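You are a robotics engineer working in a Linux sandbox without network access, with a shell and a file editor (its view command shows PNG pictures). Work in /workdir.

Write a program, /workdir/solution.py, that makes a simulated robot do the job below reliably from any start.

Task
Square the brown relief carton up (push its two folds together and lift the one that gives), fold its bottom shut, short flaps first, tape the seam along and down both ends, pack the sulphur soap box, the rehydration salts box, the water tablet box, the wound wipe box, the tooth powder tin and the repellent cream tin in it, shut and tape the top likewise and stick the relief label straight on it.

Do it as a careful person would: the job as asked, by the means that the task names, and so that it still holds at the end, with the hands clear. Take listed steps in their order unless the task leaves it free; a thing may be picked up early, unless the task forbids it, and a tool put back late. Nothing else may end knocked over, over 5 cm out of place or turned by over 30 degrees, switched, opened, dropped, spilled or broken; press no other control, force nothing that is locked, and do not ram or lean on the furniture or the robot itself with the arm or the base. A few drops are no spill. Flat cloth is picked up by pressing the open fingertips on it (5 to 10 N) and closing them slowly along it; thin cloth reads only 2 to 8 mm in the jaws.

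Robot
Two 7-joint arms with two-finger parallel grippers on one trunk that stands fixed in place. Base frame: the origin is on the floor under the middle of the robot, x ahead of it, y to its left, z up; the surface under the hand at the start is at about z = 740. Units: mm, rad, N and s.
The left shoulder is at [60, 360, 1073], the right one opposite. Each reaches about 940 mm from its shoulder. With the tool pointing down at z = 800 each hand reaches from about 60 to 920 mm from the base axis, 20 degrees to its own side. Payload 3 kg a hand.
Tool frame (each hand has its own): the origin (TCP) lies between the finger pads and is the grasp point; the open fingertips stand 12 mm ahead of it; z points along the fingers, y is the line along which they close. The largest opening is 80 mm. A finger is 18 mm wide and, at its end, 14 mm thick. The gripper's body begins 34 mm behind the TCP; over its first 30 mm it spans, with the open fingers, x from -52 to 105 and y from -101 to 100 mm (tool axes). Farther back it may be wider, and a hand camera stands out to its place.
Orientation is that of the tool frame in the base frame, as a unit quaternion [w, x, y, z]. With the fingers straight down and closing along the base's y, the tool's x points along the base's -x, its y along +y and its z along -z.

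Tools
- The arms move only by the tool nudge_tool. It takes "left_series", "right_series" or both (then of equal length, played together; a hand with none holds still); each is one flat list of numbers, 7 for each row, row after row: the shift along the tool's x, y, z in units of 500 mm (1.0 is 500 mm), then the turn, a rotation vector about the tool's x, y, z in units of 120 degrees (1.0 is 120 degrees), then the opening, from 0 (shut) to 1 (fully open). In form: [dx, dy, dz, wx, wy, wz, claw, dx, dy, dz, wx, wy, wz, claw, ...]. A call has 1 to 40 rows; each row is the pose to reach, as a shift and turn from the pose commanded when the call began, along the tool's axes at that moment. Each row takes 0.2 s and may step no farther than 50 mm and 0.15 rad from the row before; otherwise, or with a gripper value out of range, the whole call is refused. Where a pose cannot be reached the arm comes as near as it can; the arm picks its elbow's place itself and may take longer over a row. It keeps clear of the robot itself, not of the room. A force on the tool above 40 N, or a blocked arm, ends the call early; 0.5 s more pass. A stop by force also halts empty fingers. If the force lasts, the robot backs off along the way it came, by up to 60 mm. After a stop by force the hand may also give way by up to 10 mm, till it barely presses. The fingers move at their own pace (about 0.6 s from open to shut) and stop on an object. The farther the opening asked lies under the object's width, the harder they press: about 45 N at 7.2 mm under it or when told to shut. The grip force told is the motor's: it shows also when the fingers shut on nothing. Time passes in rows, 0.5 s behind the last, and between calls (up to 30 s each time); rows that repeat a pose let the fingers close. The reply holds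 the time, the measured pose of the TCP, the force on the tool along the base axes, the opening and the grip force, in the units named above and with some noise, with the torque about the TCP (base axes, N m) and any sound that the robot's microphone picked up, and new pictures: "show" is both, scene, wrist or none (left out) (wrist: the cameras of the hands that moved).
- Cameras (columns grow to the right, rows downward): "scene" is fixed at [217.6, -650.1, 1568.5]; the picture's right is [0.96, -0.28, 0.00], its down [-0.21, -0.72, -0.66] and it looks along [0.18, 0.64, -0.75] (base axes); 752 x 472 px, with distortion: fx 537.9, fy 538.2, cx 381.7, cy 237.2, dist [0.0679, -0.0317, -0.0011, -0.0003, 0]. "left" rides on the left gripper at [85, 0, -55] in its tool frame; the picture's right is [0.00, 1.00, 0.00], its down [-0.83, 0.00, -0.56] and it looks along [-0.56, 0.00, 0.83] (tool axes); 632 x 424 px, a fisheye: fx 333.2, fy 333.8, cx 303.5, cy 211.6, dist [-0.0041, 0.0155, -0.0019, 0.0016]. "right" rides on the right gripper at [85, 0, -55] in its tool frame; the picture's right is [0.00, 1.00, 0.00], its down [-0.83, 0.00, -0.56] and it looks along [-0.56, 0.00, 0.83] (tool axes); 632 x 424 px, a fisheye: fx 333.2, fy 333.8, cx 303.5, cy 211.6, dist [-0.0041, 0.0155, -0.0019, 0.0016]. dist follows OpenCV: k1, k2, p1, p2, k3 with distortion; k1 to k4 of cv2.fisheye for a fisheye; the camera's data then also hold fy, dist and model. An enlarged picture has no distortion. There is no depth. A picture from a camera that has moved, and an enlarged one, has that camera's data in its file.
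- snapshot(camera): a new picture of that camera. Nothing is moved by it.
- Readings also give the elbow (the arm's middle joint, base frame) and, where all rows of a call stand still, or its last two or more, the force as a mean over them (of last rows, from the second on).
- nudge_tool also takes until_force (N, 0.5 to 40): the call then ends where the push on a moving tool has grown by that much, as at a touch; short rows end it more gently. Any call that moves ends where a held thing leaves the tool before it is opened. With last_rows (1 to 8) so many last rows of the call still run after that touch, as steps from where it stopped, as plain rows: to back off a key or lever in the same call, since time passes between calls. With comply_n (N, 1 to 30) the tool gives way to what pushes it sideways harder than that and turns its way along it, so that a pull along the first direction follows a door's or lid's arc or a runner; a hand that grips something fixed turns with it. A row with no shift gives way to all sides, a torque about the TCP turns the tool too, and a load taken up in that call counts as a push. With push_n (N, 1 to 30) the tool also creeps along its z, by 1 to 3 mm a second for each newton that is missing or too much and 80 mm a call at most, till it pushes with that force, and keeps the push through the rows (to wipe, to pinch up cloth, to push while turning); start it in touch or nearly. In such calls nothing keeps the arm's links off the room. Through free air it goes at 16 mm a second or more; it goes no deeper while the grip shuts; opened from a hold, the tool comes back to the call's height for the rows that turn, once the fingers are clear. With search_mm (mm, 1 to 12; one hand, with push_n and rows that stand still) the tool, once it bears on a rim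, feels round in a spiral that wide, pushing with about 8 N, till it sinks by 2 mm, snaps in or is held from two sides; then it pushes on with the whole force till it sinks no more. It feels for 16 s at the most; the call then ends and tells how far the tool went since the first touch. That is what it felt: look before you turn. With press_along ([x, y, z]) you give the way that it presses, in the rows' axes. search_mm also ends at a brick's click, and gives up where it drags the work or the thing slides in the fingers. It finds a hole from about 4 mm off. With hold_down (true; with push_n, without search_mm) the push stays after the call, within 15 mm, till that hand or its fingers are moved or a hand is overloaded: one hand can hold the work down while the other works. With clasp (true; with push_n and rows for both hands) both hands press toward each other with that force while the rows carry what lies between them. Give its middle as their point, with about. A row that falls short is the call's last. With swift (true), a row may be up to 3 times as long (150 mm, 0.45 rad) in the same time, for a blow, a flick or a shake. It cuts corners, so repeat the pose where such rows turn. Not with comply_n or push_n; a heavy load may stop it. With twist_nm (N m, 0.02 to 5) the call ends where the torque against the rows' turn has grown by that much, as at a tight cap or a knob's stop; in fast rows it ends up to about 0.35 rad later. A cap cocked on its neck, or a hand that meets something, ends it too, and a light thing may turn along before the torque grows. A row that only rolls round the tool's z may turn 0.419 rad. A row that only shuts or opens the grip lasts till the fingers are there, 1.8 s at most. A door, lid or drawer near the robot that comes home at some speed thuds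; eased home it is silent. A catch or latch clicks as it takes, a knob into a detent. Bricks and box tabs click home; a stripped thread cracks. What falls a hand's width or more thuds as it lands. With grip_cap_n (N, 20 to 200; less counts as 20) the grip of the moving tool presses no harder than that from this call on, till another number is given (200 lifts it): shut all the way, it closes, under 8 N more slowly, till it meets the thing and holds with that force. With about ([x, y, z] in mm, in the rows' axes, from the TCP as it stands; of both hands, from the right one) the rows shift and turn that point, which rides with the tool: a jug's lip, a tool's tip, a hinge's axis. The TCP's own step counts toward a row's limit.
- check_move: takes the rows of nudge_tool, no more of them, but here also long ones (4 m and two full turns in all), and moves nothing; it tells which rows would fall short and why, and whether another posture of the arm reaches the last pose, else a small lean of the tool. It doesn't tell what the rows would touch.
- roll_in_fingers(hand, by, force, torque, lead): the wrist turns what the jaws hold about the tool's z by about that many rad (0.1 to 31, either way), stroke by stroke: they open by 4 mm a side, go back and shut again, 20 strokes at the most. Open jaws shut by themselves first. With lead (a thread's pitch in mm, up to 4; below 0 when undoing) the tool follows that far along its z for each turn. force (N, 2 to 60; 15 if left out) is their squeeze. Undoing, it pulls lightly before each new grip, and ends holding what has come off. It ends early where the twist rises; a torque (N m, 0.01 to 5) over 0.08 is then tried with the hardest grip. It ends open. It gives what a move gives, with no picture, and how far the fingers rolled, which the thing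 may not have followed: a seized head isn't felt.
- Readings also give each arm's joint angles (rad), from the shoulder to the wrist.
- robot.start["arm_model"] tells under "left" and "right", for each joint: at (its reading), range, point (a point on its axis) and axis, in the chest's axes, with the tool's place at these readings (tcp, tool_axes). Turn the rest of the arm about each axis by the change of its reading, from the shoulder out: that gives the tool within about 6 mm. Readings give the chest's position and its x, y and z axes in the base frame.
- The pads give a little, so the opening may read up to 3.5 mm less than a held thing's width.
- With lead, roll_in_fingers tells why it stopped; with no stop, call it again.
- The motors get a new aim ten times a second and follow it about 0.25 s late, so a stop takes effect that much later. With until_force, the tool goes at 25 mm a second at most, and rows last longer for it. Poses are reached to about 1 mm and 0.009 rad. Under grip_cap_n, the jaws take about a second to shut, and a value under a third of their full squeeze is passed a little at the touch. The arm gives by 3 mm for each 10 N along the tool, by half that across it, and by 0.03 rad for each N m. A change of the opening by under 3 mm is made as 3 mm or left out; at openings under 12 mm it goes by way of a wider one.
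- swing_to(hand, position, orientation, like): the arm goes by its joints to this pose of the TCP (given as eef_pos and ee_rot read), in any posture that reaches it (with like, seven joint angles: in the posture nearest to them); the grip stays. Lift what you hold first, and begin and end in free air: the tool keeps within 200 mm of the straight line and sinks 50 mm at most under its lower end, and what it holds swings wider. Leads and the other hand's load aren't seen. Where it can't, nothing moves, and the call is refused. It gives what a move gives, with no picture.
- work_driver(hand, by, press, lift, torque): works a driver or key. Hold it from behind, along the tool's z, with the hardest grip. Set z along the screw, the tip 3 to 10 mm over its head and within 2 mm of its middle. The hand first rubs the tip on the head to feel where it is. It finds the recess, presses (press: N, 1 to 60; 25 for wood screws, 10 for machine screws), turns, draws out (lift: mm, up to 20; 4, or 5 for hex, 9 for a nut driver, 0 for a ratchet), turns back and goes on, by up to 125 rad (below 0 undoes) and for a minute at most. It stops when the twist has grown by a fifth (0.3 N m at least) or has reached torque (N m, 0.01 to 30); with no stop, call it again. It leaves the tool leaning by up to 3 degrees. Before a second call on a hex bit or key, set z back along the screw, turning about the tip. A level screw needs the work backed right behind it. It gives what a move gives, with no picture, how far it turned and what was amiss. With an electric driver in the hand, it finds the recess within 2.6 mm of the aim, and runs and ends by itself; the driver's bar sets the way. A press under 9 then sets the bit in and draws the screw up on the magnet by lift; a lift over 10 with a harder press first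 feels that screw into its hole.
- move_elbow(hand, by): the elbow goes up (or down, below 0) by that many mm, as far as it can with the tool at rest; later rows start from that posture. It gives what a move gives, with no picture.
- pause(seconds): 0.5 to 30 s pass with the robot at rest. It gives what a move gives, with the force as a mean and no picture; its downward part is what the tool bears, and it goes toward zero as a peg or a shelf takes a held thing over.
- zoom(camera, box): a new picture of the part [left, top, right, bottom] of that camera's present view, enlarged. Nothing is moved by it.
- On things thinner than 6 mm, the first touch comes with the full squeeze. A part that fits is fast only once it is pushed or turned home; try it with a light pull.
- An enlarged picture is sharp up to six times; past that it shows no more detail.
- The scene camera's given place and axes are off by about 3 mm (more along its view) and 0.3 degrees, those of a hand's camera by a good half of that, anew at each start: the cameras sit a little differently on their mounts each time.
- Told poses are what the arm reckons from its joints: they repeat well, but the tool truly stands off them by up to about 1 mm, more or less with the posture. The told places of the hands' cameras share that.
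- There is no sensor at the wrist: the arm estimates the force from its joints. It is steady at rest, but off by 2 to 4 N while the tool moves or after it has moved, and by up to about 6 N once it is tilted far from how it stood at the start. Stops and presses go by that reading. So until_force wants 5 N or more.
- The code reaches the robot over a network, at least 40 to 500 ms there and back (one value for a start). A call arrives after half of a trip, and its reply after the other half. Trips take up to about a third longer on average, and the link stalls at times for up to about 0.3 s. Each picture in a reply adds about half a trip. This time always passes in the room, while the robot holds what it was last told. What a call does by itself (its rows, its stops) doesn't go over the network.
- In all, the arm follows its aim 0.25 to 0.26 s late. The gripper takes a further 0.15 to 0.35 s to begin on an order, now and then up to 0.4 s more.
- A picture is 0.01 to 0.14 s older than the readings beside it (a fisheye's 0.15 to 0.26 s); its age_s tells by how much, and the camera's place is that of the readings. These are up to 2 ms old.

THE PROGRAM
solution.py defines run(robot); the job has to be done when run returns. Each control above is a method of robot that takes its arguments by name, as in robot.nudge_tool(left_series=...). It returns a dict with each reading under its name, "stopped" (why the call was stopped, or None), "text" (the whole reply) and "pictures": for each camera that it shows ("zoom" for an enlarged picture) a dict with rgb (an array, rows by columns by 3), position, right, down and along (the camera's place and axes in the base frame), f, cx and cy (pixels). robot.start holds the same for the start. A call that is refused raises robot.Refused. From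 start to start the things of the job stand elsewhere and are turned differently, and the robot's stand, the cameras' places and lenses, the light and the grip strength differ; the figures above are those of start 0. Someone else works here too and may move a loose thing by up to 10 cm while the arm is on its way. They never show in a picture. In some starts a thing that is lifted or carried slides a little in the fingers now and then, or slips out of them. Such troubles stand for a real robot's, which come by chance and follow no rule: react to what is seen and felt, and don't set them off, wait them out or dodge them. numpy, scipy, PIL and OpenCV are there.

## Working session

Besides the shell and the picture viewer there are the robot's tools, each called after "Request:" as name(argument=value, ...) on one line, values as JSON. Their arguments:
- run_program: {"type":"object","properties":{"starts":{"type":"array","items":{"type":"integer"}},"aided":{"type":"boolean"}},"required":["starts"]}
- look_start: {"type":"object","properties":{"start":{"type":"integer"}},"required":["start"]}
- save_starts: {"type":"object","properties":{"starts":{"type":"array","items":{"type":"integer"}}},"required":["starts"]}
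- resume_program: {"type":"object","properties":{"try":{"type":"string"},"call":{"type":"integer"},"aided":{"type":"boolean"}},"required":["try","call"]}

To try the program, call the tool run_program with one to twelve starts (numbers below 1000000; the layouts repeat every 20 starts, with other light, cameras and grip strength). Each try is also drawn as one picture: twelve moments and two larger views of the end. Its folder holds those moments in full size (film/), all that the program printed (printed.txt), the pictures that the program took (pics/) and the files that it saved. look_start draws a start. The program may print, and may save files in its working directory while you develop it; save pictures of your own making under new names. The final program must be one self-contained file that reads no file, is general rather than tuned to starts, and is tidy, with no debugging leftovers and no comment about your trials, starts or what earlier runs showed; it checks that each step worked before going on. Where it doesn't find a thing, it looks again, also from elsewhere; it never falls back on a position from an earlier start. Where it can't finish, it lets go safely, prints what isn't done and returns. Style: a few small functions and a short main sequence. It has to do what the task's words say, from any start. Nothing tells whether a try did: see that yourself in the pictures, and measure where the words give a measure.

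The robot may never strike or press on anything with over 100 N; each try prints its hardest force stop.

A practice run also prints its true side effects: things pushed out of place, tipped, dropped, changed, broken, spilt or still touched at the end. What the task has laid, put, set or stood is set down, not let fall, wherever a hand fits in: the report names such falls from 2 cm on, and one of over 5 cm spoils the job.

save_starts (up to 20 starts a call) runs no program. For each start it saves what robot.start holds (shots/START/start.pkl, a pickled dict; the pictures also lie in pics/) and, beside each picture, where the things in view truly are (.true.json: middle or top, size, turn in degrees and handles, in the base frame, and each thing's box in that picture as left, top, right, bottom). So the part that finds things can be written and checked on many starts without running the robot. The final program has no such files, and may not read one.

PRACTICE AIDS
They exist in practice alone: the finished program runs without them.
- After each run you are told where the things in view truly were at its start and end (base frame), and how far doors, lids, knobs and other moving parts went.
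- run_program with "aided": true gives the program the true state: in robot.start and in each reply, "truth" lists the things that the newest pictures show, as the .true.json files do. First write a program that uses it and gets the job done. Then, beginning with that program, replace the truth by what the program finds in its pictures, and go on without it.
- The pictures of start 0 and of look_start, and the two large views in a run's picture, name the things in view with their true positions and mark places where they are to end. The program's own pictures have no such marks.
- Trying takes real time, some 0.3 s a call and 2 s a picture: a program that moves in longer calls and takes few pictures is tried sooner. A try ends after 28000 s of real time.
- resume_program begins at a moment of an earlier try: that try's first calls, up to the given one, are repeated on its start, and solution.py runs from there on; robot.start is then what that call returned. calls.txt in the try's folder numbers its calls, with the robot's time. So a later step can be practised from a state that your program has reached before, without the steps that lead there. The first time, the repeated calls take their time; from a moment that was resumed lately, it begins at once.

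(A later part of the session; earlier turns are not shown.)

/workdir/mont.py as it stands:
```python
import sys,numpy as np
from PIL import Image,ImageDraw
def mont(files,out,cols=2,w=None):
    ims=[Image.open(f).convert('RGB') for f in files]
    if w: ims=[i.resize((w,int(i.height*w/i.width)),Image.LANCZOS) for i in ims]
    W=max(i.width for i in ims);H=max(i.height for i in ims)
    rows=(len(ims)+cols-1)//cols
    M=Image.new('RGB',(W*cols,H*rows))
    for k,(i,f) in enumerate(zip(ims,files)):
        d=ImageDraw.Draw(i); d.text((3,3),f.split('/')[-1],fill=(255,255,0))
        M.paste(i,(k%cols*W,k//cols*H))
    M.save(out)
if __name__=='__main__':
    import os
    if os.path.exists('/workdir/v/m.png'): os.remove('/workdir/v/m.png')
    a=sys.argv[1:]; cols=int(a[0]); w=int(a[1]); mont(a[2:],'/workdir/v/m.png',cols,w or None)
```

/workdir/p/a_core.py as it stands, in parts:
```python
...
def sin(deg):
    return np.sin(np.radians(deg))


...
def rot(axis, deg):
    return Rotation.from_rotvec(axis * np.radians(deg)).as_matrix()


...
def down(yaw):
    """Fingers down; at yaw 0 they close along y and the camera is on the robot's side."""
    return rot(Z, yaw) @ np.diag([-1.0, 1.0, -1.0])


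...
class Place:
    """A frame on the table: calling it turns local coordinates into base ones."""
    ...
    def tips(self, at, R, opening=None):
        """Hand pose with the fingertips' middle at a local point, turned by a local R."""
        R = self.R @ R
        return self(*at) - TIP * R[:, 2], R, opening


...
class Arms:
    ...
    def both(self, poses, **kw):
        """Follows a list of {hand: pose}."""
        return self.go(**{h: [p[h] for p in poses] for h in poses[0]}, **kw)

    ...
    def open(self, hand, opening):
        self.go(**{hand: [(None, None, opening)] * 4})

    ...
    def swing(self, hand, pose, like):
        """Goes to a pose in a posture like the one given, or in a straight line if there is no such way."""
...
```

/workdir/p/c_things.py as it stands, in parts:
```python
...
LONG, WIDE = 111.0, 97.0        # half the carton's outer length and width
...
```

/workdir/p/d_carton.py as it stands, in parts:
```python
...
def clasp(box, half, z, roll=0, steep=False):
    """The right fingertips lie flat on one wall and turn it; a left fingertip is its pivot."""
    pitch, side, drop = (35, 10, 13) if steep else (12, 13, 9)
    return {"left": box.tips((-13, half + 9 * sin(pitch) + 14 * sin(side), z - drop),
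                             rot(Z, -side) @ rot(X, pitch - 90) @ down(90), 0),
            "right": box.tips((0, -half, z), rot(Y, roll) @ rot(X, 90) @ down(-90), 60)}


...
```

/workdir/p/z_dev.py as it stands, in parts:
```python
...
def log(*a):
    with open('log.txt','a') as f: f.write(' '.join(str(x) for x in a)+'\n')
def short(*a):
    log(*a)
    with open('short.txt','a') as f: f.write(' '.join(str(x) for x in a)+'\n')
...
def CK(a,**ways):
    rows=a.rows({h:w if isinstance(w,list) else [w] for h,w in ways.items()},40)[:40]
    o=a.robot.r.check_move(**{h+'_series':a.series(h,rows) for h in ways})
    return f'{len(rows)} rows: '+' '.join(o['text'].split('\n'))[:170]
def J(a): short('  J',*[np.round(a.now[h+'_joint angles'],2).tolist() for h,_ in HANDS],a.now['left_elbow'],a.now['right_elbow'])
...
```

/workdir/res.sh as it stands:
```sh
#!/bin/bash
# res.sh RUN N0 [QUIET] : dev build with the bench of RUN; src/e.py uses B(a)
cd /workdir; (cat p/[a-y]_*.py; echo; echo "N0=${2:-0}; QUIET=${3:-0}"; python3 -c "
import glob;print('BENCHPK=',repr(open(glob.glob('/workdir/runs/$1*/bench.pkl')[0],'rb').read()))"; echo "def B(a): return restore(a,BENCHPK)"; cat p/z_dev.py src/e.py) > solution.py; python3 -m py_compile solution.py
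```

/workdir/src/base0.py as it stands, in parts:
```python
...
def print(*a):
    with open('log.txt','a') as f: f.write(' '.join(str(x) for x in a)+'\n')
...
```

Request:
run_program(starts=[0,1,2,4,5,6], aided=true)

```text
start 0: the program ran to its end; ended at 520 s after 151 calls; force stops 0; side effects: none; picture: runs/093_start0/film.png
truly, at the start (base frame, mm): brown relief carton middle [465.0, -46.0, 742.0], turned -77.0 degrees; sulphur soap box middle [277.0, 136.0, 754.0], turned 154.0 degrees; brown relief carton inside top [426.0, -54.0, 838.0], turned -77.0 degrees; rehydration salts box middle [439.0, 288.0, 756.0], turned -159.0 degrees; water tablet box middle [438.0, 141.0, 752.0], turned 58.0 degrees; wound wipe box middle [310.0, 265.0, 755.0], turned 160.0 degrees; tooth powder tin middle [489.0, 393.0, 757.0], turned 120.0 degrees; repellent cream tin middle [588.0, 337.0, 754.0], turned -146.0 degrees; relief label middle [541.0, 164.0, 815.0], turned -101.0 degrees; label feeder middle [568.0, 159.0, 777.0], turned -101.0 degrees; brown relief carton left bottom flap middle [373.0, -51.0, 749.0], turned to 0.0 degrees (shut 90.0, open 0.0); brown relief carton left wall middle [461.0, -31.0, 749.0], turned to 2.0 degrees (shut 90.0, open 0.0); brown relief carton front bottom flap middle [373.0, -67.0, 742.0], turned to 0.0 degrees (shut 90.0, open 0.0); brown relief carton left top flap middle [549.0, -11.0, 749.0], turned to 0.0 degrees (shut 90.0, open 0.0); brown relief carton front top flap middle [556.0, -25.0, 742.0], turned to 0.0 degrees (shut 90.0, open 0.0); brown relief carton back bottom flap middle [415.0, -252.0, 752.0], turned to 0.0 degrees (shut 90.0, open 0.0)
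truly, at the end (base frame, mm): brown relief carton middle [430.0, -58.0, 787.0], turned 34.0 degrees; sulphur soap box middle [491.0, -78.0, 761.0], turned 35.0 degrees; brown relief carton inside top [484.0, -139.0, 748.0], turned 34.0 degrees; rehydration salts box middle [439.0, 288.0, 756.0], turned -159.0 degrees; water tablet box middle [438.0, 141.0, 752.0], turned 58.0 degrees; wound wipe box middle [314.0, 279.0, 755.0], turned 160.0 degrees; tooth powder tin middle [489.0, 393.0, 757.0], turned 120.0 degrees; repellent cream tin middle [588.0, 337.0, 754.0], turned -146.0 degrees; relief label middle [541.0, 164.0, 815.0], turned -101.0 degrees; brown relief carton front top flap middle [407.0, -24.0, 857.0], turned to -60.1 degrees (shut 90.0, open 0.0); label feeder middle [568.0, 159.0, 777.0], turned -101.0 degrees; yellow hanger peg middle [445.0, 837.0, 789.0], turned -90.0 degrees; yellow hanger peg middle [489.0, 837.0, 789.0], turned -90.0 degrees; yellow hanger peg middle [401.0, 837.0, 789.0], turned -90.0 degrees; yellow hanger peg middle [533.0, 837.0, 789.0], turned -90.0 degrees; yellow hanger peg middle [357.0, 837.0, 789.0], turned -90.0 degrees
truly, parts that move: brown relief carton left bottom flap turns from 90 (shut) to 0 (open) degrees: 0 at the start, 0 to 146.8 on the way, 89.9 at the end; brown relief carton left wall turns from 90 (shut) to 0 (open) degrees: 2 at the start, 2 to 135 on the way, 90.6 at the end; brown relief carton front bottom flap turns from 90 (shut) to 0 (open) degrees: 0 at the start, -0.5 to 90.3 on the way, 90.1 at the end; brown relief carton left top flap turns from 90 (shut) to 0 (open) degrees: 0 at the start, 0 to 0 on the way, 0 at the end; brown relief carton front top flap turns from 90 (shut) to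 0 (open) degrees: 0 at the start, -100.5 to 3.4 on the way, -60.1 at the end; brown relief carton back bottom flap turns from 90 (shut) to 0 (open) degrees: 0 at the start, 0 to 90.2 on the way, 90 at the end; brown relief carton right bottom flap turns from 90 (shut) to 0 (open) degrees: -0 at the start, -0 to 146.4 on the way, 89.8 at the end; brown relief carton right wall turns from 90 (shut) to 0 (open) degrees: 2 at the start, 2 to 135 on the way, 90.6 at the end

start 1: the program ran to its end; ended at 926 s after 298 calls; force stops 0; side effects: none; picture: runs/093_start1/film.png
truly, at the start (base frame, mm): brown relief carton middle [435.0, -172.0, 742.0], turned -69.0 degrees; sulphur soap box middle [281.0, 138.0, 754.0], turned 87.0 degrees; brown relief carton inside top [398.0, -186.0, 838.0], turned -69.0 degrees; rehydration salts box middle [449.0, 249.0, 756.0], turned 94.0 degrees; water tablet box middle [356.0, 186.0, 752.0], turned -82.0 degrees; wound wipe box middle [327.0, 39.0, 755.0], turned -167.0 degrees; tooth powder tin middle [361.0, 314.0, 757.0], turned -125.0 degrees; repellent cream tin middle [643.0, 242.0, 754.0], turned 112.0 degrees; relief label middle [453.0, 59.0, 815.0], turned -82.0 degrees; label feeder middle [481.0, 63.0, 777.0], turned -82.0 degrees; brown relief carton left top flap middle [513.0, -125.0, 749.0], turned to 0.0 degrees (shut 90.0, open 0.0); brown relief carton left wall middle [430.0, -158.0, 749.0], turned to 2.0 degrees (shut 90.0, open 0.0); brown relief carton front top flap middle [522.0, -138.0, 742.0], turned to 0.0 degrees (shut 90.0, open 0.0); brown relief carton left bottom flap middle [346.0, -191.0, 749.0], turned to 0.0 degrees (shut 90.0, open 0.0); brown relief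 carton back top flap middle [592.0, -314.0, 752.0], turned to 0.0 degrees (shut 90.0, open 0.0); brown relief carton front bottom flap middle [348.0, -206.0, 742.0], turned to 0.0 degrees (shut 90.0, open 0.0)
truly, at the end (base frame, mm): brown relief carton middle [479.0, -167.0, 787.0], turned -18.0 degrees; relief label middle [469.0, -215.0, 835.0], turned -107.0 degrees; brown relief carton back top flap middle [431.0, -304.0, 833.0], turned to 89.8 degrees (shut 90.0, open 0.0); brown relief carton left top flap middle [387.0, -239.0, 829.0], turned to 89.9 degrees (shut 90.0, open 0.0); brown relief carton front top flap middle [463.0, -212.0, 833.0], turned to 90.2 degrees (shut 90.0, open 0.0)
truly, parts that move: brown relief carton left top flap turns from 90 (shut) to 0 (open) degrees: 0 at the start, 0 to 102.3 on the way, 89.9 at the end; brown relief carton left wall turns from 90 (shut) to 0 (open) degrees: 2 at the start, 2 to 135 on the way, 90.4 at the end; brown relief carton front top flap turns from 90 (shut) to 0 (open) degrees: 0 at the start, -99.7 to 90.8 on the way, 90.2 at the end; brown relief carton left bottom flap turns from 90 (shut) to 0 (open) degrees: 0 at the start, 0 to 147 on the way, 89.8 at the end; brown relief carton back top flap turns from 90 (shut) to 0 (open) degrees: 0 at the start, -98.8 to 90.2 on the way, 89.8 at the end; brown relief carton front bottom flap turns from 90 (shut) to 0 (open) degrees: 0 at the start, -0.2 to 90.2 on the way, 90 at the end; brown relief carton back bottom flap turns from 90 (shut) to 0 (open) degrees: 0 at the start, 0 to 90.3 on the way, 90 at the end; brown relief carton right bottom flap turns from 90 (shut) to 0 (open) degrees: -0 at the start, -0 to 146.1 on the way, 89.8 at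 the end

start 2: the program ran to its end; ended at 319 s after 91 calls; force stops 0; side effects: relief carton back bottom is still touched; relief carton front bottom is still touched; picture: runs/093_start2/film.png
truly, at the start (base frame, mm): brown relief carton middle [474.0, -235.0, 742.0], turned -77.0 degrees; sulphur soap box middle [457.0, 142.0, 754.0], turned 134.0 degrees; brown relief carton inside top [435.0, -243.0, 838.0], turned -77.0 degrees; rehydration salts box middle [481.0, 11.0, 756.0], turned -164.0 degrees; water tablet box middle [581.0, 120.0, 752.0], turned 178.0 degrees; wound wipe box middle [442.0, -72.0, 755.0], turned -174.0 degrees; tooth powder tin middle [666.0, 91.0, 757.0], turned -93.0 degrees; repellent cream tin middle [728.0, 169.0, 754.0], turned -162.0 degrees; relief label middle [655.0, -25.0, 815.0], turned -92.0 degrees; brown relief carton back top flap middle [607.0, -399.0, 752.0], turned to 0.0 degrees (shut 90.0, open 0.0); brown relief carton right top flap middle [607.0, -415.0, 745.0], turned to -0.0 degrees (shut 90.0, open 0.0); brown relief carton left top flap middle [558.0, -200.0, 749.0], turned to 0.0 degrees (shut 90.0, open 0.0); brown relief carton front top flap middle [565.0, -214.0, 742.0], turned to 0.0 degrees (shut 90.0, open 0.0); brown relief carton back wall middle [516.0, -420.0, 752.0], turned to 178.0 degrees (shut 90.0, open 0.0); label feeder middle [683.0, -25.0, 777.0], turned -92.0 degrees; brown relief carton left wall middle [471.0, -220.0, 749.0], turned to 2.0 degrees (shut 90.0, open 0.0)
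truly, at the end (base frame, mm): brown relief carton middle [448.0, -175.0, 881.0], turned -147.0 degrees; sulphur soap box middle [457.0, 142.0, 754.0], turned 134.0 degrees; brown relief carton inside top [501.0, -255.0, 921.0], turned -147.0 degrees; rehydration salts box middle [487.0, 14.0, 756.0], turned 90.0 degrees; water tablet box middle [581.0, 120.0, 752.0], turned 178.0 degrees; wound wipe box middle [547.0, 193.0, 755.0], turned -90.0 degrees; tooth powder tin middle [666.0, 91.0, 757.0], turned -93.0 degrees; repellent cream tin middle [728.0, 169.0, 754.0], turned -162.0 degrees; relief label middle [655.0, -25.0, 815.0], turned -92.0 degrees; brown relief carton left bottom flap middle [556.0, -220.0, 924.0], turned to 89.6 degrees (shut 90.0, open 0.0); brown relief carton left wall middle [596.0, -193.0, 881.0], turned to 91.0 degrees (shut 90.0, open 0.0); brown relief carton back bottom flap middle [531.0, -294.0, 931.0], turned to 85.6 degrees (shut 90.0, open 0.0); brown relief carton front bottom flap middle [474.0, -215.0, 931.0], turned to 84.9 degrees (shut 90.0, open 0.0); brown relief carton back wall middle [558.0, -334.0, 881.0], turned to 89.0 degrees (shut 90.0, open 0.0); brown relief carton right bottom flap middle [449.0, -289.0, 924.0], turned to 89.6 degrees (shut 90.0, open 0.0); brown relief carton left top flap middle [596.0, -193.0, 791.0], turned to 0.0 degrees (shut 90.0, open 0.0)
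truly, parts that move: brown relief carton back top flap turns from 90 (shut) to 0 (open) degrees: 0 at the start, 0 to 0.6 on the way, 0.6 at the end; brown relief carton right top flap turns from 90 (shut) to 0 (open) degrees: -0 at the start, -0 to -0 on the way, 0 at the end; brown relief carton left top flap turns from 90 (shut) to 0 (open) degrees: 0 at the start, 0 to 0 on the way, 0 at the end; brown relief carton front top flap turns from 90 (shut) to 0 (open) degrees: 0 at the start, 0 to 1.2 on the way, 1.2 at the end; brown relief carton back wall turns from 90 (shut) to 0 (open) degrees: 178 at the start, 45 to 178 on the way, 89 at the end; brown relief carton left wall turns from 90 (shut) to 0 (open) degrees: 2 at the start, 2 to 135 on the way, 91 at the end; brown relief carton back bottom flap turns from 90 (shut) to 0 (open) degrees: 0 at the start, 0 to 87.9 on the way, 85.6 at the end; brown relief carton right bottom flap turns from 90 (shut) to 0 (open) degrees: -0 at the start, -0 to 145.9 on the way, 89.6 at the end

start 4: the program ran to its end; ended at 478 s after 149 calls; force stops 0; side effects: none; picture: runs/093_start4/film.png
truly, at the start (base frame, mm): brown relief carton middle [419.0, -103.0, 742.0], turned -78.0 degrees; sulphur soap box middle [507.0, 180.0, 754.0], turned 135.0 degrees; brown relief carton inside top [380.0, -111.0, 838.0], turned -78.0 degrees; rehydration salts box middle [381.0, 215.0, 756.0], turned 175.0 degrees; water tablet box middle [541.0, 299.0, 752.0], turned 54.0 degrees; wound wipe box middle [458.0, 77.0, 755.0], turned 129.0 degrees; tooth powder tin middle [673.0, 247.0, 757.0], turned -121.0 degrees; repellent cream tin middle [759.0, 245.0, 754.0], turned -87.0 degrees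; relief label middle [639.0, 122.0, 815.0], turned -83.0 degrees; brown relief carton back top flap middle [549.0, -270.0, 752.0], turned to 0.0 degrees (shut 90.0, open 0.0); brown relief carton right top flap middle [548.0, -286.0, 745.0], turned to -0.0 degrees (shut 90.0, open 0.0); brown relief carton back wall middle [457.0, -289.0, 752.0], turned to 178.0 degrees (shut 90.0, open 0.0); brown relief carton right wall middle [460.0, -304.0, 745.0], turned to 2.0 degrees (shut 90.0, open 0.0); brown relief carton front top flap middle [511.0, -84.0, 742.0], turned to 0.0 degrees (shut 90.0, open 0.0); brown relief carton left top flap middle [504.0, -70.0, 749.0], turned to 0.0 degrees (shut 90.0, open 0.0); red tape gun middle [579.0, -460.0, 769.0], turned -22.0 degrees
truly, at the end (base frame, mm): 
truly, parts that move: brown relief carton back top flap turns from 90 (shut) to 0 (open) degrees: 0 at the start, -98.3 to 0.9 on the way, -58.6 at the end; brown relief carton right top flap turns from 90 (shut) to 0 (open) degrees: -0 at the start, -0 to -0 on the way, 0 at the end; brown relief carton back wall turns from 90 (shut) to 0 (open) degrees: 178 at the start, 45.5 to 178 on the way, 89.1 at the end; brown relief carton right wall turns from 90 (shut) to 0 (open) degrees: 2 at the start, 2 to 91 on the way, 90.9 at the end; brown relief carton front top flap turns from 90 (shut) to 0 (open) degrees: 0 at the start, -99.8 to 3.8 on the way, -59.7 at the end; brown relief carton left top flap turns from 90 (shut) to 0 (open) degrees: 0 at the start, 0 to 0 on the way, 0 at the end; brown relief carton back bottom flap turns from 90 (shut) to 0 (open) degrees: 0 at the start, 0 to 90.2 on the way, 90 at the end; brown relief carton right bottom flap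 turns from 90 (shut) to 0 (open) degrees: -0 at the start, -0 to 146.1 on the way, 89.9 at the end

start 5: the program ran to its end; ended at 830 s after 269 calls; force stops 0; side effects: relief carton back top is still touched; relief carton front top is still touched; picture: runs/093_start5/film.png
truly, at the start (base frame, mm): brown relief carton middle [608.0, -55.0, 742.0], turned -125.0 degrees; sulphur soap box middle [442.0, 136.0, 754.0], turned -124.0 degrees; brown relief carton inside top [575.0, -32.0, 838.0], turned -125.0 degrees; rehydration salts box middle [575.0, 217.0, 756.0], turned 3.0 degrees; water tablet box middle [455.0, 317.0, 752.0], turned -93.0 degrees; wound wipe box middle [585.0, 325.0, 755.0], turned 127.0 degrees; tooth powder tin middle [568.0, 133.0, 757.0], turned -81.0 degrees; repellent cream tin middle [714.0, 349.0, 754.0], turned 38.0 degrees; relief label middle [682.0, 171.0, 815.0], turned -87.0 degrees; brown relief carton left bottom flap middle [542.0, 9.0, 749.0], turned to 0.0 degrees (shut 90.0, open 0.0); brown relief carton front bottom flap middle [530.0, -2.0, 742.0], turned to 0.0 degrees (shut 90.0, open 0.0); brown relief carton back bottom flap middle [423.0, -158.0, 752.0], turned to 0.0 degrees (shut 90.0, open 0.0); brown relief carton right bottom flap middle [417.0, -172.0, 745.0], turned to -0.0 degrees (shut 90.0, open 0.0); brown relief carton left wall middle [616.0, -42.0, 749.0], turned to 2.0 degrees (shut 90.0, open 0.0); brown relief carton back wall middle [500.0, -211.0, 752.0], turned to 178.0 degrees (shut 90.0, open 0.0); brown relief carton right wall middle [491.0, -224.0, 745.0], turned to 2.0 degrees (shut 90.0, open 0.0)
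truly, at the end (base frame, mm): brown relief carton middle [461.0, -53.0, 787.0], turned 40.0 degrees; relief label middle [682.0, 171.0, 815.0], turned -87.0 degrees; brown relief carton left top flap middle [475.0, -168.0, 829.0], turned to 90.0 degrees (shut 90.0, open 0.0); brown relief carton left wall middle [439.0, -199.0, 787.0], turned to 89.8 degrees (shut 90.0, open 0.0); brown relief carton front top flap middle [492.0, -90.0, 833.0], turned to 90.2 degrees (shut 90.0, open 0.0); brown relief carton back top flap middle [555.0, -164.0, 833.0], turned to 90.2 degrees (shut 90.0, open 0.0); brown relief carton right top flap middle [572.0, -86.0, 829.0], turned to 90.0 degrees (shut 90.0, open 0.0); brown relief carton back wall middle [587.0, -201.0, 787.0], turned to 90.2 degrees (shut 90.0, open 0.0); brown relief carton right wall middle [609.0, -55.0, 787.0], turned to 89.8 degrees (shut 90.0, open 0.0); label feeder middle [710.0, 172.0, 777.0], turned -87.0 degrees; red tape gun middle [564.0, -591.0, 769.0], turned 0.0 degrees
truly, parts that move: brown relief carton left bottom flap turns from 90 (shut) to 0 (open) degrees: 0 at the start, 0 to 146.1 on the way, 89.8 at the end; brown relief carton front bottom flap turns from 90 (shut) to 0 (open) degrees: 0 at the start, -0.2 to 90.3 on the way, 90 at the end; brown relief carton back bottom flap turns from 90 (shut) to 0 (open) degrees: 0 at the start, 0 to 90.3 on the way, 90 at the end; brown relief carton right bottom flap turns from 90 (shut) to 0 (open) degrees: -0 at the start, -0 to 145.1 on the way, 89.8 at the end; brown relief carton left wall turns from 90 (shut) to 0 (open) degrees: 2 at the start, 2 to 135 on the way, 89.8 at the end; brown relief carton back wall turns from 90 (shut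) to 0 (open) degrees: 178 at the start, 45 to 178 on the way, 90.2 at the end; brown relief carton right wall turns from 90 (shut) to 0 (open) degrees: 2 at the start, 2 to 90.9 on the way, 89.8 at the end; brown relief carton right top flap turns from 90 (shut) to 0 (open) degrees: -0 at the start, -0 to 104.3 on the way, 90 at the end

start 6: the program ran to its end; ended at 381 s after 120 calls; force stops 0; side effects: relief carton is still touched; relief carton back is still touched; picture: runs/093_start6/film.png
truly, at the start (base frame, mm): brown relief carton middle [471.0, -220.0, 742.0], turned -70.0 degrees; sulphur soap box middle [389.0, 59.0, 754.0], turned 168.0 degrees; brown relief carton inside top [434.0, -234.0, 838.0], turned -70.0 degrees; rehydration salts box middle [509.0, 73.0, 756.0], turned 154.0 degrees; water tablet box middle [388.0, 179.0, 752.0], turned -61.0 degrees; wound wipe box middle [517.0, -34.0, 755.0], turned 74.0 degrees; tooth powder tin middle [718.0, 177.0, 757.0], turned 107.0 degrees; repellent cream tin middle [639.0, 122.0, 754.0], turned -61.0 degrees; relief label middle [639.0, 7.0, 815.0], turned -103.0 degrees; label feeder middle [666.0, 1.0, 777.0], turned -103.0 degrees; brown relief carton left wall middle [466.0, -206.0, 749.0], turned to 2.0 degrees (shut 90.0, open 0.0); brown relief carton left top flap middle [551.0, -176.0, 749.0], turned to 0.0 degrees (shut 90.0, open 0.0); brown relief carton front top flap middle [559.0, -189.0, 742.0], turned to 0.0 degrees (shut 90.0, open 0.0); brown relief carton left bottom flap middle [381.0, -237.0, 749.0], turned to 0.0 degrees (shut 90.0, open 0.0); brown relief carton front bottom flap middle [383.0, -252.0, 742.0], turned to 0.0 degrees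 (shut 90.0, open 0.0); brown relief carton back wall middle [535.0, -399.0, 752.0], turned to 178.0 degrees (shut 90.0, open 0.0)
truly, at the end (base frame, mm): brown relief carton middle [404.0, -192.0, 831.0], turned 34.0 degrees; sulphur soap box middle [389.0, 59.0, 754.0], turned 168.0 degrees; rehydration salts box middle [509.0, 73.0, 756.0], turned 154.0 degrees; water tablet box middle [388.0, 179.0, 752.0], turned -61.0 degrees; wound wipe box middle [517.0, -34.0, 755.0], turned 74.0 degrees; tooth powder tin middle [718.0, 177.0, 757.0], turned 107.0 degrees; repellent cream tin middle [639.0, 122.0, 754.0], turned -61.0 degrees; relief label middle [639.0, 7.0, 815.0], turned -103.0 degrees; brown relief carton back wall middle [513.0, -352.0, 835.0], turned to 90.2 degrees (shut 90.0, open 0.0); brown relief carton back top flap middle [510.0, -351.0, 929.0], turned to 0.8 degrees (shut 90.0, open 0.0); brown relief carton front top flap middle [402.0, -192.0, 925.0], turned to 1.4 degrees (shut 90.0, open 0.0); brown relief carton front bottom flap middle [432.0, -232.0, 787.0], turned to 90.2 degrees (shut 90.0, open 0.0); brown relief carton back bottom flap middle [487.0, -312.0, 789.0], turned to 90.1 degrees (shut 90.0, open 0.0); brown relief carton left bottom flap middle [407.0, -308.0, 790.0], turned to 90.0 degrees (shut 90.0, open 0.0); brown relief carton left wall middle [366.0, -335.0, 831.0], turned to 89.8 degrees (shut 90.0, open 0.0); brown relief carton right wall middle [551.0, -209.0, 835.0], turned to 89.8 degrees (shut 90.0, open 0.0)
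truly, parts that move: brown relief carton left wall turns from 90 (shut) to 0 (open) degrees: 2 at the start, 2 to 133.6 on the way, 89.8 at the end; brown relief carton left top flap turns from 90 (shut) to 0 (open) degrees: 0 at the start, 0 to 0 on the way, 0 at the end; brown relief carton front top flap turns from 90 (shut) to 0 (open) degrees: 0 at the start, 0 to 1.7 on the way, 1.4 at the end; brown relief carton left bottom flap turns from 90 (shut) to 0 (open) degrees: 0 at the start, 0 to 146.3 on the way, 90 at the end; brown relief carton front bottom flap turns from 90 (shut) to 0 (open) degrees: 0 at the start, 0 to 90.3 on the way, 90.2 at the end; brown relief carton back wall turns from 90 (shut) to 0 (open) degrees: 178 at the start, 46.4 to 178 on the way, 90.2 at the end; brown relief carton back bottom flap turns from 90 (shut) to 0 (open) degrees: 0 at the start, 0 to 90.3 on the way, 90.1 at the end; brown relief carton back top flap turns from 90 (shut) to 0 (open) degrees: 0 at the start, 0 to 0.9 on the way, 0.8 at the end
```

```bash
cd /workdir && cat > G.sh <<'E'
#!/bin/bash
# G.sh RUN [pattern] [tail]: key lines of each start
n=${1:-$(ls /workdir/runs | tail -1 | cut -c1-3)}
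for d in /workdir/runs/${n}_*; do echo "## $(basename $d) $(grep -c DONE $d/log.txt)"; grep -E "${2:-TROUBLE|REFUSED|tails|  z |crack|thud|stopped|Error|limit|out of reach}" $d/short.txt | tail -n ${3:-14} | cut -c1-230; done
E
chmod +x G.sh; ./G.sh 093
```

```text
## 093_start0 0
  z 9.8
  tails,centre [65, 41, np.float64(1.1), np.float64(1.8)]
  tails,centre [65, 41, np.float64(1.1), np.float64(1.8)]
   150 TEXT ['heard: thud']
TROUBLE 150 stopped in row 6 (right hand): the held thing left the tool; the commanded pose is now the measured one ['pack:1026', 'stow:1008']
## 093_start1 1
  z 9.4
  tails,centre [62, 60, np.float64(-0.4), np.float64(-0.4)]
  tails,centre [62, 60, np.float64(-0.4), np.float64(-0.4)]
  z 9.4
  tails,centre [90, 56, np.float64(-0.4), np.float64(-0.4)]
  tails,centre [90, 56, np.float64(-0.4), np.float64(-0.4)]
## 093_start2 0
   90 TEXT ['left hand out of reach, approached as far as the arm can: row 1 (row 1: the arm would meet the other arm; short by 29.0 mm and 0.0 rad)']
TROUBLE 90 a pose was out of reach ['tape_shut:856', 'flatten:801']
## 093_start4 0
  z 12.2
  tails,centre [65, 66, np.float64(0.4), np.float64(-0.4)]
  tails,centre [65, 66, np.float64(0.4), np.float64(-0.4)]
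TROUBLE 148 stopped in row 10 (left hand): the held thing left the tool; the commanded pose is now the measured one ['pack:1026', 'stow:1008']
## 093_start5 0
  z 9.5
  tails,centre [62, 63, np.float64(-1.9), np.float64(1.1)]
  tails,centre [62, 63, np.float64(-1.9), np.float64(1.1)]
TROUBLE 268 the carton does not stand as it should ['tape_shut:858', 'find_box:475']
## 093_start6 0
  z 11.5
  tails,centre [62, 61, np.float64(1.1), np.float64(-0.4)]
  tails,centre [62, 61, np.float64(1.1), np.float64(-0.4)]
   119 TEXT ['left hand out of reach, approached as far as the arm can: row 18 (row 18: joint 5 at its end (1 is at the shoulder); short by 2.0 mm and 0.087 rad)']
TROUBLE 119 a pose was out of reach ['turn_upright:713', 'tumble:630']
```

```bash
cd /workdir && python3 - <<'E'
import cv2,glob,numpy as np
f=[glob.glob('runs/093_start0/tape_*')[0]]+sorted(glob.glob('runs/093_start1/tape_*'))+glob.glob('runs/093_start5/tape_*')
cv2.imwrite('v/t.jpg',np.vstack([cv2.imread(x) for x in f]))
E
grep -A24 '^> stroke' runs/093_start1/log.txt | cut -c1-70 | tr '\n' ';' | cut -c1-2400
```

```text
> stroke @86;87[304] r[381,-776,1020] F[-2,0,-5] w21.9 ;88[308]S r[618,-402,1214] F[1,-2,-4] w21.9 ;89[312] r[602,-172,1071] F[0,-3,-5] w21.9 ;90[316] r[560,-200,1129] F[-1,-2,-5] w21.9 ;   90 TEXT ['heard: rip, rip'];91[319] r[524,-224,1126] F[1,-1,4] w21.9 ;   91 TEXT ['heard: rip, rip'];92[321] l[343,-142,1036] F[0,-1,2] ;93[324] r[433,-286,1126] F[1,0,4] w21.9 ;   93 TEXT ['heard: rip, rip'];94[327] l[512,-190,978] F[1,2,1] ;95[329] l[512,-190,946] F[0,2,1] ;96[331] l[512,-191,944] F[0,2,13] ;97[333] r[396,-310,1126] F[1,-2,2] w21.9 ;   97 TEXT ['heard: rip'];  z 9.4;98[336] r[254,-405,1058] F[1,-2,-3] w21.9 ;99[339] r[240,-415,1036] F[-3,-5,-3] w22.1 ;   99 TEXT ['heard: rip'];100[341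] r[243,-412,1014] F[-4,-5,-4] w22.6 ;   100 TEXT ['heard: rip'];101[342] r[267,-396,1040] F[-2,-4,-5] w22.8 ;102[344] r[276,-391,1047] F[-2,-6,-4] w22.8 ;103[345] r[282,-386,1053] F[-4,-5,-2] w22.8 ;--;> stroke @240;241[785] r[376,-774,1014] F[1,0,-3] w21.9 ;242[790]S r[619,-391,1214] F[0,-5,-4] w21.9 ;243[794] r[594,-163,977] F[2,-2,-3] w21.9 ;244[798] r[553,-193,1036] F[1,-2,-4] w21.9 ;   244 TEXT ['heard: rip, rip'];245[802] r[519,-218,1033] F[4,-3,5] w21.9 ;   245 TEXT ['heard: rip, rip'];246[803] l[332,-141,940] F[0,0,2] ;247[807] r[430,-284,1033] F[1,-2,4] w21.9 ;   247 TEXT ['heard: rip, rip'];248[810] l[503,-186,885] F[-1,0,2] ;249[811] l[502,-186,852] F[0,0,1] ;250[813] l[502,-186,849] F[-2,2,14] ;251[815] r[394,-310,1033] F[2,-3,5] w21.9 ;   251 TEXT ['heard: rip'];  z 9.4;252[818] r[257,-411,965] F[1,-2,-3] w21.9 ;253[821] r[242,-421,942] F[-4,-6,-3] w22.1 ;   253 TEXT ['heard: rip'];254[823] r[247,-418,921] F[-4,-5,-4] w22.8 ;   254 TEXT ['heard: rip'];255[825] r[269,-401,946] F[-1,-3,-4] w22.9 ;256[826] r[278,-396,954] F[-2,-3,-5] w22.9 ;257[827] r[284,-391,960] F[-4,-5,-3] w22.9 ;
```

View /workdir/v/t.jpg

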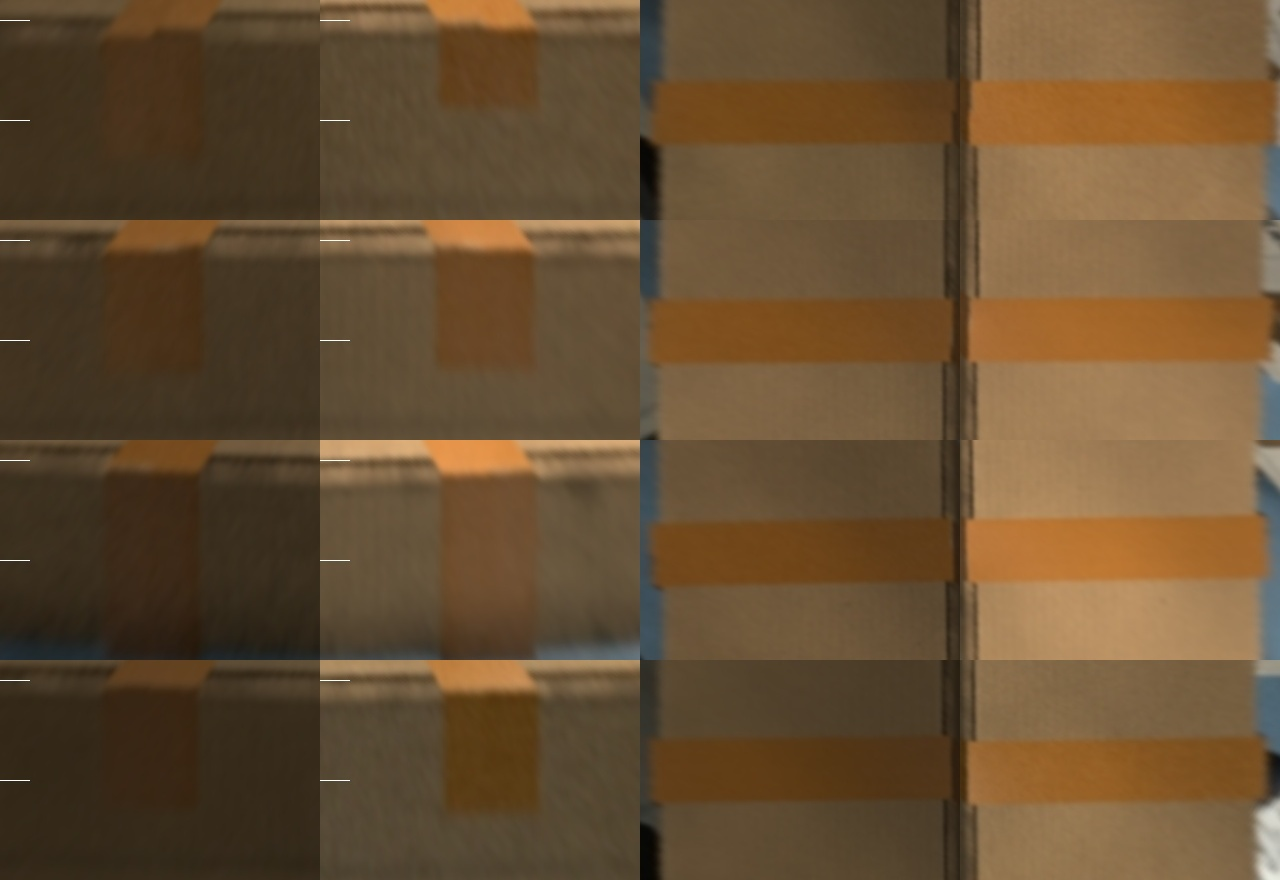

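```bash
cd /workdir && for s in 0 4; do tail -n 22 runs/093_start$s/log.txt | cut -c1-150; done; tail -n 12 runs/093_start5/log.txt | cut -c1-200; python3 mont.py 2 640 runs/093_start5/fit_268_carton.jpg runs/093_start4/film/11.png 2>&1 | tail -1; ls runs/093_start4/film
```

```text
  fit@135 soap (276,136,153.4)  0.97 | [277,136,754] y154 t0
136[482] r[275,136,793] F[0,1,3] 
137[484] r[275,137,766] F[0,2,2] 
138[487] r[275,137,766] F[0,2,2] w47.9 
> stow @138 right sulphur soap box
139[494] r[487,-73,980] F[1,0,1] w47.9 
140[496] r[498,-83,810] F[0,0,2] w47.9 
141[499] r[497,-83,785] F[-1,1,5] w47.9 in row 12 (right hand): the force on the tool changed by as much as was asked; the commanded pose now lies on 
142[501] r[498,-83,784] F[0,0,5] 
143[503] r[497,-83,991] F[1,0,3] 
> grab @143 wound wipe box
144[508] r[331,227,976] F[0,1,2] 
145[510] r[312,265,853] F[-1,1,4] 
146[511] r[312,264,853] F[-1,1,3] 
  fit@146 wipe (308,265,159.5)  0.92 | [310,265,755] y160 t0
147[513] r[309,265,788] F[0,0,2] 
148[515] r[309,266,762] F[-1,-1,4] 
149[518] r[310,266,763] F[-1,-1,4] w48.9 
> stow @149 right wound wipe box
150[520] r[307,267,951] F[1,1,2] in row 6 (right hand): the held thing left the tool; the commanded pose is now the measured one
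   150 TEXT ['heard: thud']
TROUBLE 150 stopped in row 6 (right hand): the held thing left the tool; the commanded pose is now the measured one ['pack:1026', 'stow:1008']
133[441] r[450,-540,1100] F[1,0,2] 
134[445] l[508,182,856] F[-2,0,1] 
135[446] l[507,181,856] F[-2,0,1] 
  fit@135 soap (507,181,134.9)  1.00 | [507,180,754] y135 t0
136[447] l[507,181,792] F[-2,0,1] 
137[449] l[507,182,766] F[-2,1,1] 
138[451] l[507,182,766] F[-1,1,1] w47.7 
> stow @138 left sulphur soap box
139[457] l[523,-137,810] F[-1,0,0] w47.7 
140[460] l[524,-137,786] F[-1,0,0] w47.7 in row 11 (left hand): the force on the tool changed by as much as was asked; the commanded pose now lies on 
141[461] l[524,-137,786] F[-1,0,2] 
142[463] l[522,-136,991] F[-1,-2,0] 
> grab @142 wound wipe box
143[468] l[457,76,855] F[0,1,2] 
144[469] l[457,76,855] F[0,1,1] 
  fit@144 wipe (458,77,128.7)  0.99 | [458,77,755] y129 t0
145[470] l[458,76,791] F[-2,1,0] 
146[472] l[458,77,764] F[-2,1,-1] 
147[474] l[457,77,764] F[-2,1,-1] w48.9 
> stow @147 left wound wipe box
148[477] l[487,1,978] F[-1,1,0] in row 10 (left hand): the held thing left the tool; the commanded pose is now the measured one
TROUBLE 148 stopped in row 10 (left hand): the held thing left the tool; the commanded pose is now the measured one ['pack:1026', 'stow:1008']
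259[811] l[409,-99,1004] F[-1,-1,0] r[589,-73,932] F[0,0,0] 
260[813] r[590,-72,849] F[-6,1,11] 
261[815] l[468,-168,875] F[0,-1,1] 
262[816] l[469,-168,852] F[-1,-2,-1] 
263[818] l[469,-168,849] F[-2,0,14] 
264[820] r[675,-157,991] F[-1,2,-1] 
265[825] r[490,-85,1082] F[-3,1,-1] 
266[826] r[489,-85,1082] F[-2,1,-1] 
267[829] r[524,-352,1220] F[-2,-1,-1] 
268[830] r[525,-351,1220] F[-1,-1,-1] 
  fit@268 carton (521,-129,40.3) [0, 96, 93, 102, 94] 0.79 | C[461,-53,787] y40 t90 I[524,-127,748] fbf 90 ftf 90 ktf 90 lbf 90 ltf 90 lw 90 rtf 90
TROUBLE 268 the carton does not stand as it should ['tape_shut:858', 'find_box:475']
FileNotFoundError: [Errno 2] No such file or directory: 'runs/093_start4/film/11.png'
00_0s.png
01_19s.png
02_36s.png
03_49s.png
04_75s.png
05_124s.png
06_189s.png
07_252s.png
08_303s.png
09_355s.png
10_432s.png
11_478s.png
```

```bash
cd /workdir && python3 mont.py 2 640 runs/093_start5/fit_268_carton.jpg runs/093_start4/film/11_478s.png; ls runs/093_start4/pics | tail -4; tail -3 runs/093_start4/calls.txt | cut -c1-200
```

```text
175_left.json
175_left.png
180_scene.json
180_scene.png
147 474.5 s nudge_tool
148 477.2 s nudge_tool
149 477.4 s snapshot
```

View /workdir/v/m.png

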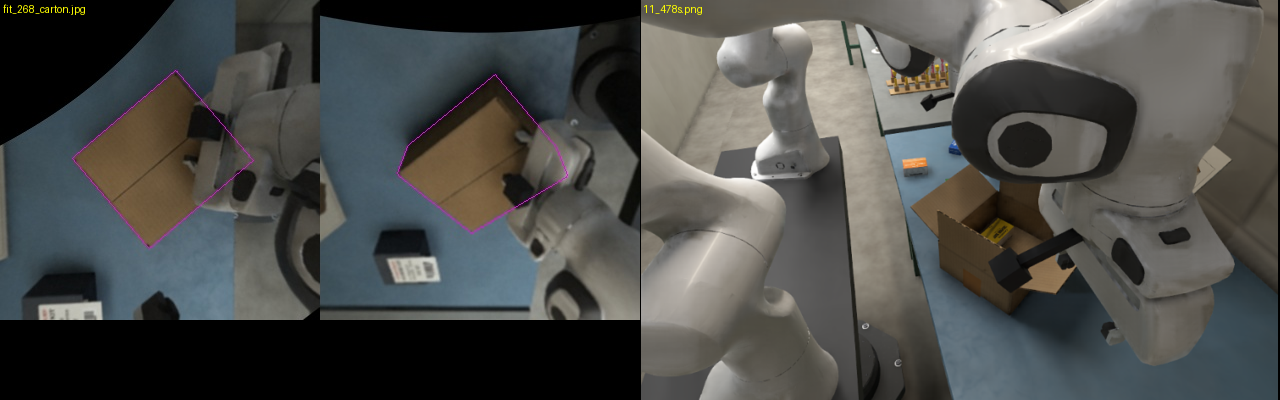

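```bash
cd /workdir && tail -n 12 runs/093_start6/log.txt | cut -c1-170; grep -B1 -A12 '^> tumble' runs/08[0-5]_start3/log.txt runs/07[5-9]*/log.txt | cut -d: -f2- | cut -c1-200 | tail -15; python3 -c "
import pickle
d=pickle.load(open('shots/6/start.pkl','rb'))
print([j['range'] for j in d['arm_model']['left']['joints']] if 'joints' in d['arm_model']['left'] else d['arm_model']['left'])"; ls *.py
```

```text
  tape (np.float64(1.0), np.float64(1.0), np.float64(1.0))
  tails,centre [62, 61, np.float64(1.1), np.float64(-0.4)]
> turn_upright @113
> tumble @113
114[363]S l[348,-126,1084] F[-2,0,4] 
115[366]S r[561,-419,1090] F[2,-3,1] 
116[369] l[371,-158,851] F[-2,0,4] w0.0 r[538,-387,857] F[-1,-4,0] 
117[371] l[388,-183,850] F[-12,14,9] w0.0 r[521,-363,858] F[11,-18,0] 
118[376] l[388,-183,926] F[-10,11,3] w0.0 r[521,-363,935] F[10,-18,1] 
119[381] l[389,-182,850] F[-11,12,2] w0.0 r[521,-362,860] F[10,-17,1] 
   119 TEXT ['left hand out of reach, approached as far as the arm can: row 18 (row 18: joint 5 at its end (1 is at the shoulder); short by 2.0 mm and 0.087 rad)']
TROUBLE 119 a pose was out of reach ['turn_upright:713', 'tumble:630']
{'at': [0.25237, 0.2447, 0.09529, 1.74097, -0.02566, 1.15803, 0.35413], 'range': [[-2.86234, 2.86234], [-1.72788, 1.72788], [-2.86234, 2.86234], [0.10472, 3.03687], [-2.86234, 2.86234], [-0.57596, 3.12414], [-3.64774, 2.07694]], 'point': [[60.0, 360.0, 0.0], [60.0, 360.0, 0.0], [134.1, 340.9, 306.6], [209.3, 313.4, 286.7], [570.8, 181.6, 207.8], [570.8, 181.6, 207.8], [653.2, 151.0, 100.8]], 'axis': [[0.0, 0.0, -1.0], [0.2498, 0.9683, 0.0], [-0.2346, 0.0605, -0.9702], [0.3381, 0.9408, -0.0231], [-0.8585, 0.3183, 0.402], [0.3478, 0.9376, 0.0004], [0.0008, -0.0007, 1.0]], 'slides': [False, False, False, False, False, False, False], 'tcp':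 [653.1, 151.1, 0.8], 'tool_axes': [[-1.0, 0.0012, 0.0008], [0.0012, 1.0, 0.0007], [-0.0008, 0.0007, -1.0]]}
crop.py
cstat.py
devlib.py
ed.py
fake.py
gunfit.py
kin.py
kin2.py
lay.py
map20.py
mont.py
solution.py
t1.py
t_col.py
t_find.py
t_fit.py
t_g2.py
t_g3.py
t_gain.py
t_grasp.py
t_wb.py
vlib.py
```

```bash
cd /workdir && cat kin2.py | head -70; grep -h -A9 '^> tumble' runs/086_start[126]/log.txt | cut -c1-190 | grep -v TEXT | head -12; grep -l turn_upright runs/*/log.txt | tail -8
```

```text
import numpy as np, pickle
exec(open('p/a_core.py').read()); exec(open('p/b_cam.py').read()); exec(open('p/c_carton.py').read()); exec(open('p/d_tape.py').read())
S=pickle.load(open('/workdir/shots/3/start.pkl','rb')); M=S['arm_model']; CH=np.array(S['chest position']); A=np.array
def rod(a,t):
    K=A([[0,-a[2],a[1]],[a[2],0,-a[0]],[-a[1],a[0],0]]); return np.eye(3)+np.sin(t)*K+(1-np.cos(t))*K@K
def fk(h,q):
    m=M[h]; R=np.eye(3); t=np.zeros(3); P=[];Ax=[]
    for i in range(7):
        a=unit(m['axis'][i]); p=A(m['point'][i]); P.append(R@p+t+CH); Ax.append(R@a)
        Q=rod(a,q[i]-m['at'][i]); t=t+R@(p-Q@p); R=R@Q
    return R@A(m['tcp'])+t+CH,R@A(m['tool_axes']).T,A(P),A(Ax)
def ik(h,q,p,R,n=30):
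    q=A(q,float); lo,hi=A(M[h]['range']).T
    for _ in range(n):
        c,Rc,P,Ax=fk(h,q); e=np.r_[(p-c)/300,rotvec(R@Rc.T)]
        J=np.vstack([np.cross(Ax,c-P).T/300,Ax.T]); d=J.T@np.linalg.solve(J@J.T+1e-3*np.eye(6),e)
        q=np.clip(q+d/max(1,abs(d).max()/.3),lo,hi)
    return q,np.linalg.norm(p-fk(h,q)[0])
def path(h,q,W):
    p,R=fk(h,q)[:2]; out=[]
    for p1,R1,*_ in W:
        rv=rotvec(R.T@R1); m=int(max(1,np.linalg.norm(p1-p)/40,np.linalg.norm(rv)/.15))
        for j in range(1,m+1): q,e=ik(h,q,p+(p1-p)*j/m,R@Rotation.from_rotvec(rv*j/m).as_matrix(),n=3 if j<m else 10)
        p,R=p1,R1; out.append((q,e))
    return out
def marg(h,q):
    lo,hi=A(M[h]['range']).T; m=np.minimum(q-lo,hi-q); return f"j{m.argmin()+1}:{m.min():.2f}"
def spheres(h,q):
    c,R,P,Ax=fk(h,q); out=[]
    def seg(a,b,r): out.extend((a+(b-a)*t,r) for t in np.linspace(0,1,7))
    seg(P[1],P[2],62); seg(P[3]-Ax[3]*55,P[3]+Ax[3]*55,62); seg(P[3],P[4],58); seg(P[5]-Ax[5]*50,P[5]+Ax[5]*50,50); seg(c-R[:,2]*110,c-R[:,2]*350,46)
    seg(c-R[:,2]*65-R[:,1]*72,c-R[:,2]*65+R[:,1]*72,32); out.append((c+R@[85,0,-55],28))
    return A([o[0] for o in out]),A([o[1] for o in out])
def clear(ql,qr):
    a,ra=spheres('left',ql); b,rb=spheres('right',qr)
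    D=np.linalg.norm(a[:,None]-b[None],axis=2)-ra[:,None]-rb[None]; i,j=np.unravel_index(D.argmin(),D.shape)
    return f"{D.min():.0f}({i//7},{j//7})"
> tumble @36
37[122]S l[379,-136,1083] F[-1,1,1] q[0.7,0.0,0.1,2.3,1.8,1.0,0.8] 
38[125]S r[391,-527,1090] F[0,-1,0] q[0.1,0.4,-1.1,2.1,0.9,2.4,-1.2] 
39[127] l[379,-176,869] F[-1,2,0] w0.0 q[0.7,0.5,0.1,2.1,2.0,1.1,0.4] r[390,-486,874] F[1,-2,2] q[-0.0,0.8,-0.8,2.1,1.0,2.2,-1.6] 
40[130] l[383,-204,870] F[-2,23,7] w0.0 q[0.7,0.6,0.1,2.1,2.0,1.0,0.4] r[389,-456,876] F[0,-22,2] q[0.0,0.8,-0.8,2.2,1.1,2.2,-1.6] 
41[136] l[496,-140,883] F[0,17,1] w0.0 q[0.6,0.6,0.0,1.9,1.8,1.2,0.6] r[502,-394,891] F[0,-19,0] q[0.3,0.8,-0.8,2.1,1.4,2.2,0.2] 
42[137] l[498,-142,877] F[0,18,10] w0.0 q[0.6,0.7,0.0,1.9,1.8,1.2,0.5] r[503,-394,882] F[-1,-22,8] q[0.2,0.9,-0.8,2.1,1.4,2.2,0.2] 
43[139] l[493,-123,875] F[-1,0,0] w0.0 q[0.6,0.6,0.0,2.0,1.8,1.2,0.5] r[502,-412,880] F[1,-2,0] q[0.2,0.9,-0.8,2.0,1.4,2.3,0.2] 
44[141] l[492,-73,1084] F[0,1,-1] w0.0 q[0.5,0.1,-0.0,2.1,1.6,1.2,0.9] r[503,-463,1091] F[2,-4,1] q[0.3,0.5,-1.1,2.0,1.3,2.4,0.6] 
45[145]S r[503,-495,1226] F[0,-1,-2] q[0.3,-0.3,-0.6,1.9,0.1,1.5,-1.8] 
--
> tumble @55
runs/074_start3/log.txt
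runs/093_start0/log.txt
runs/093_start1/log.txt
runs/093_start4/log.txt
runs/093_start5/log.txt
runs/093_start6/log.txt
```

```bash
cd /workdir && cat > src/e.py <<'E'
def main(a):
    b=B(a); box=Place(459,-271,34.8); arms=a; J(a)
    half=WIDE; angle=180; heights=(117,72); to=box
    above = clasp(box, half + 70, 350, -angle)
    arms.swing("left", above["left"], [.5, .3, .3, 2.2, 2.3, .6, .4])
    arms.swing("right", above["right"], [.5, .4, -.7, 1.9, .9, 2, .4 - np.radians(angle)])
    arms.both([above, clasp(box, half + 30, heights[0], -angle)])
    arms.both([clasp(box, half - 6, heights[0], -angle)], step=5)
    arms.both([clasp(b, half - 6, 195, roll) for b, roll in ((box, -angle), (to, -angle * 0.75), (to, -angle / 2), (to, 0))], step=15)
    arms.both([clasp(to, half - 6, 120, 0)], step=15); J(a)
    for pitch,side in ((35,10),(35,0),(35,-10),(35,20),(28,10),(28,20),(28,0),(42,10)):
        w=[box.tips((-13, half -6+ 9 * sin(pitch) + 14 * sin(side), z - 13), rot(Z, -side) @ rot(X, pitch - 90) @ down(90), 0) for z in (120,70)]
        short(pitch,side,CK(a,left=w))
E
./res.sh 093_start6 113 0
```

```text
(no output)
```

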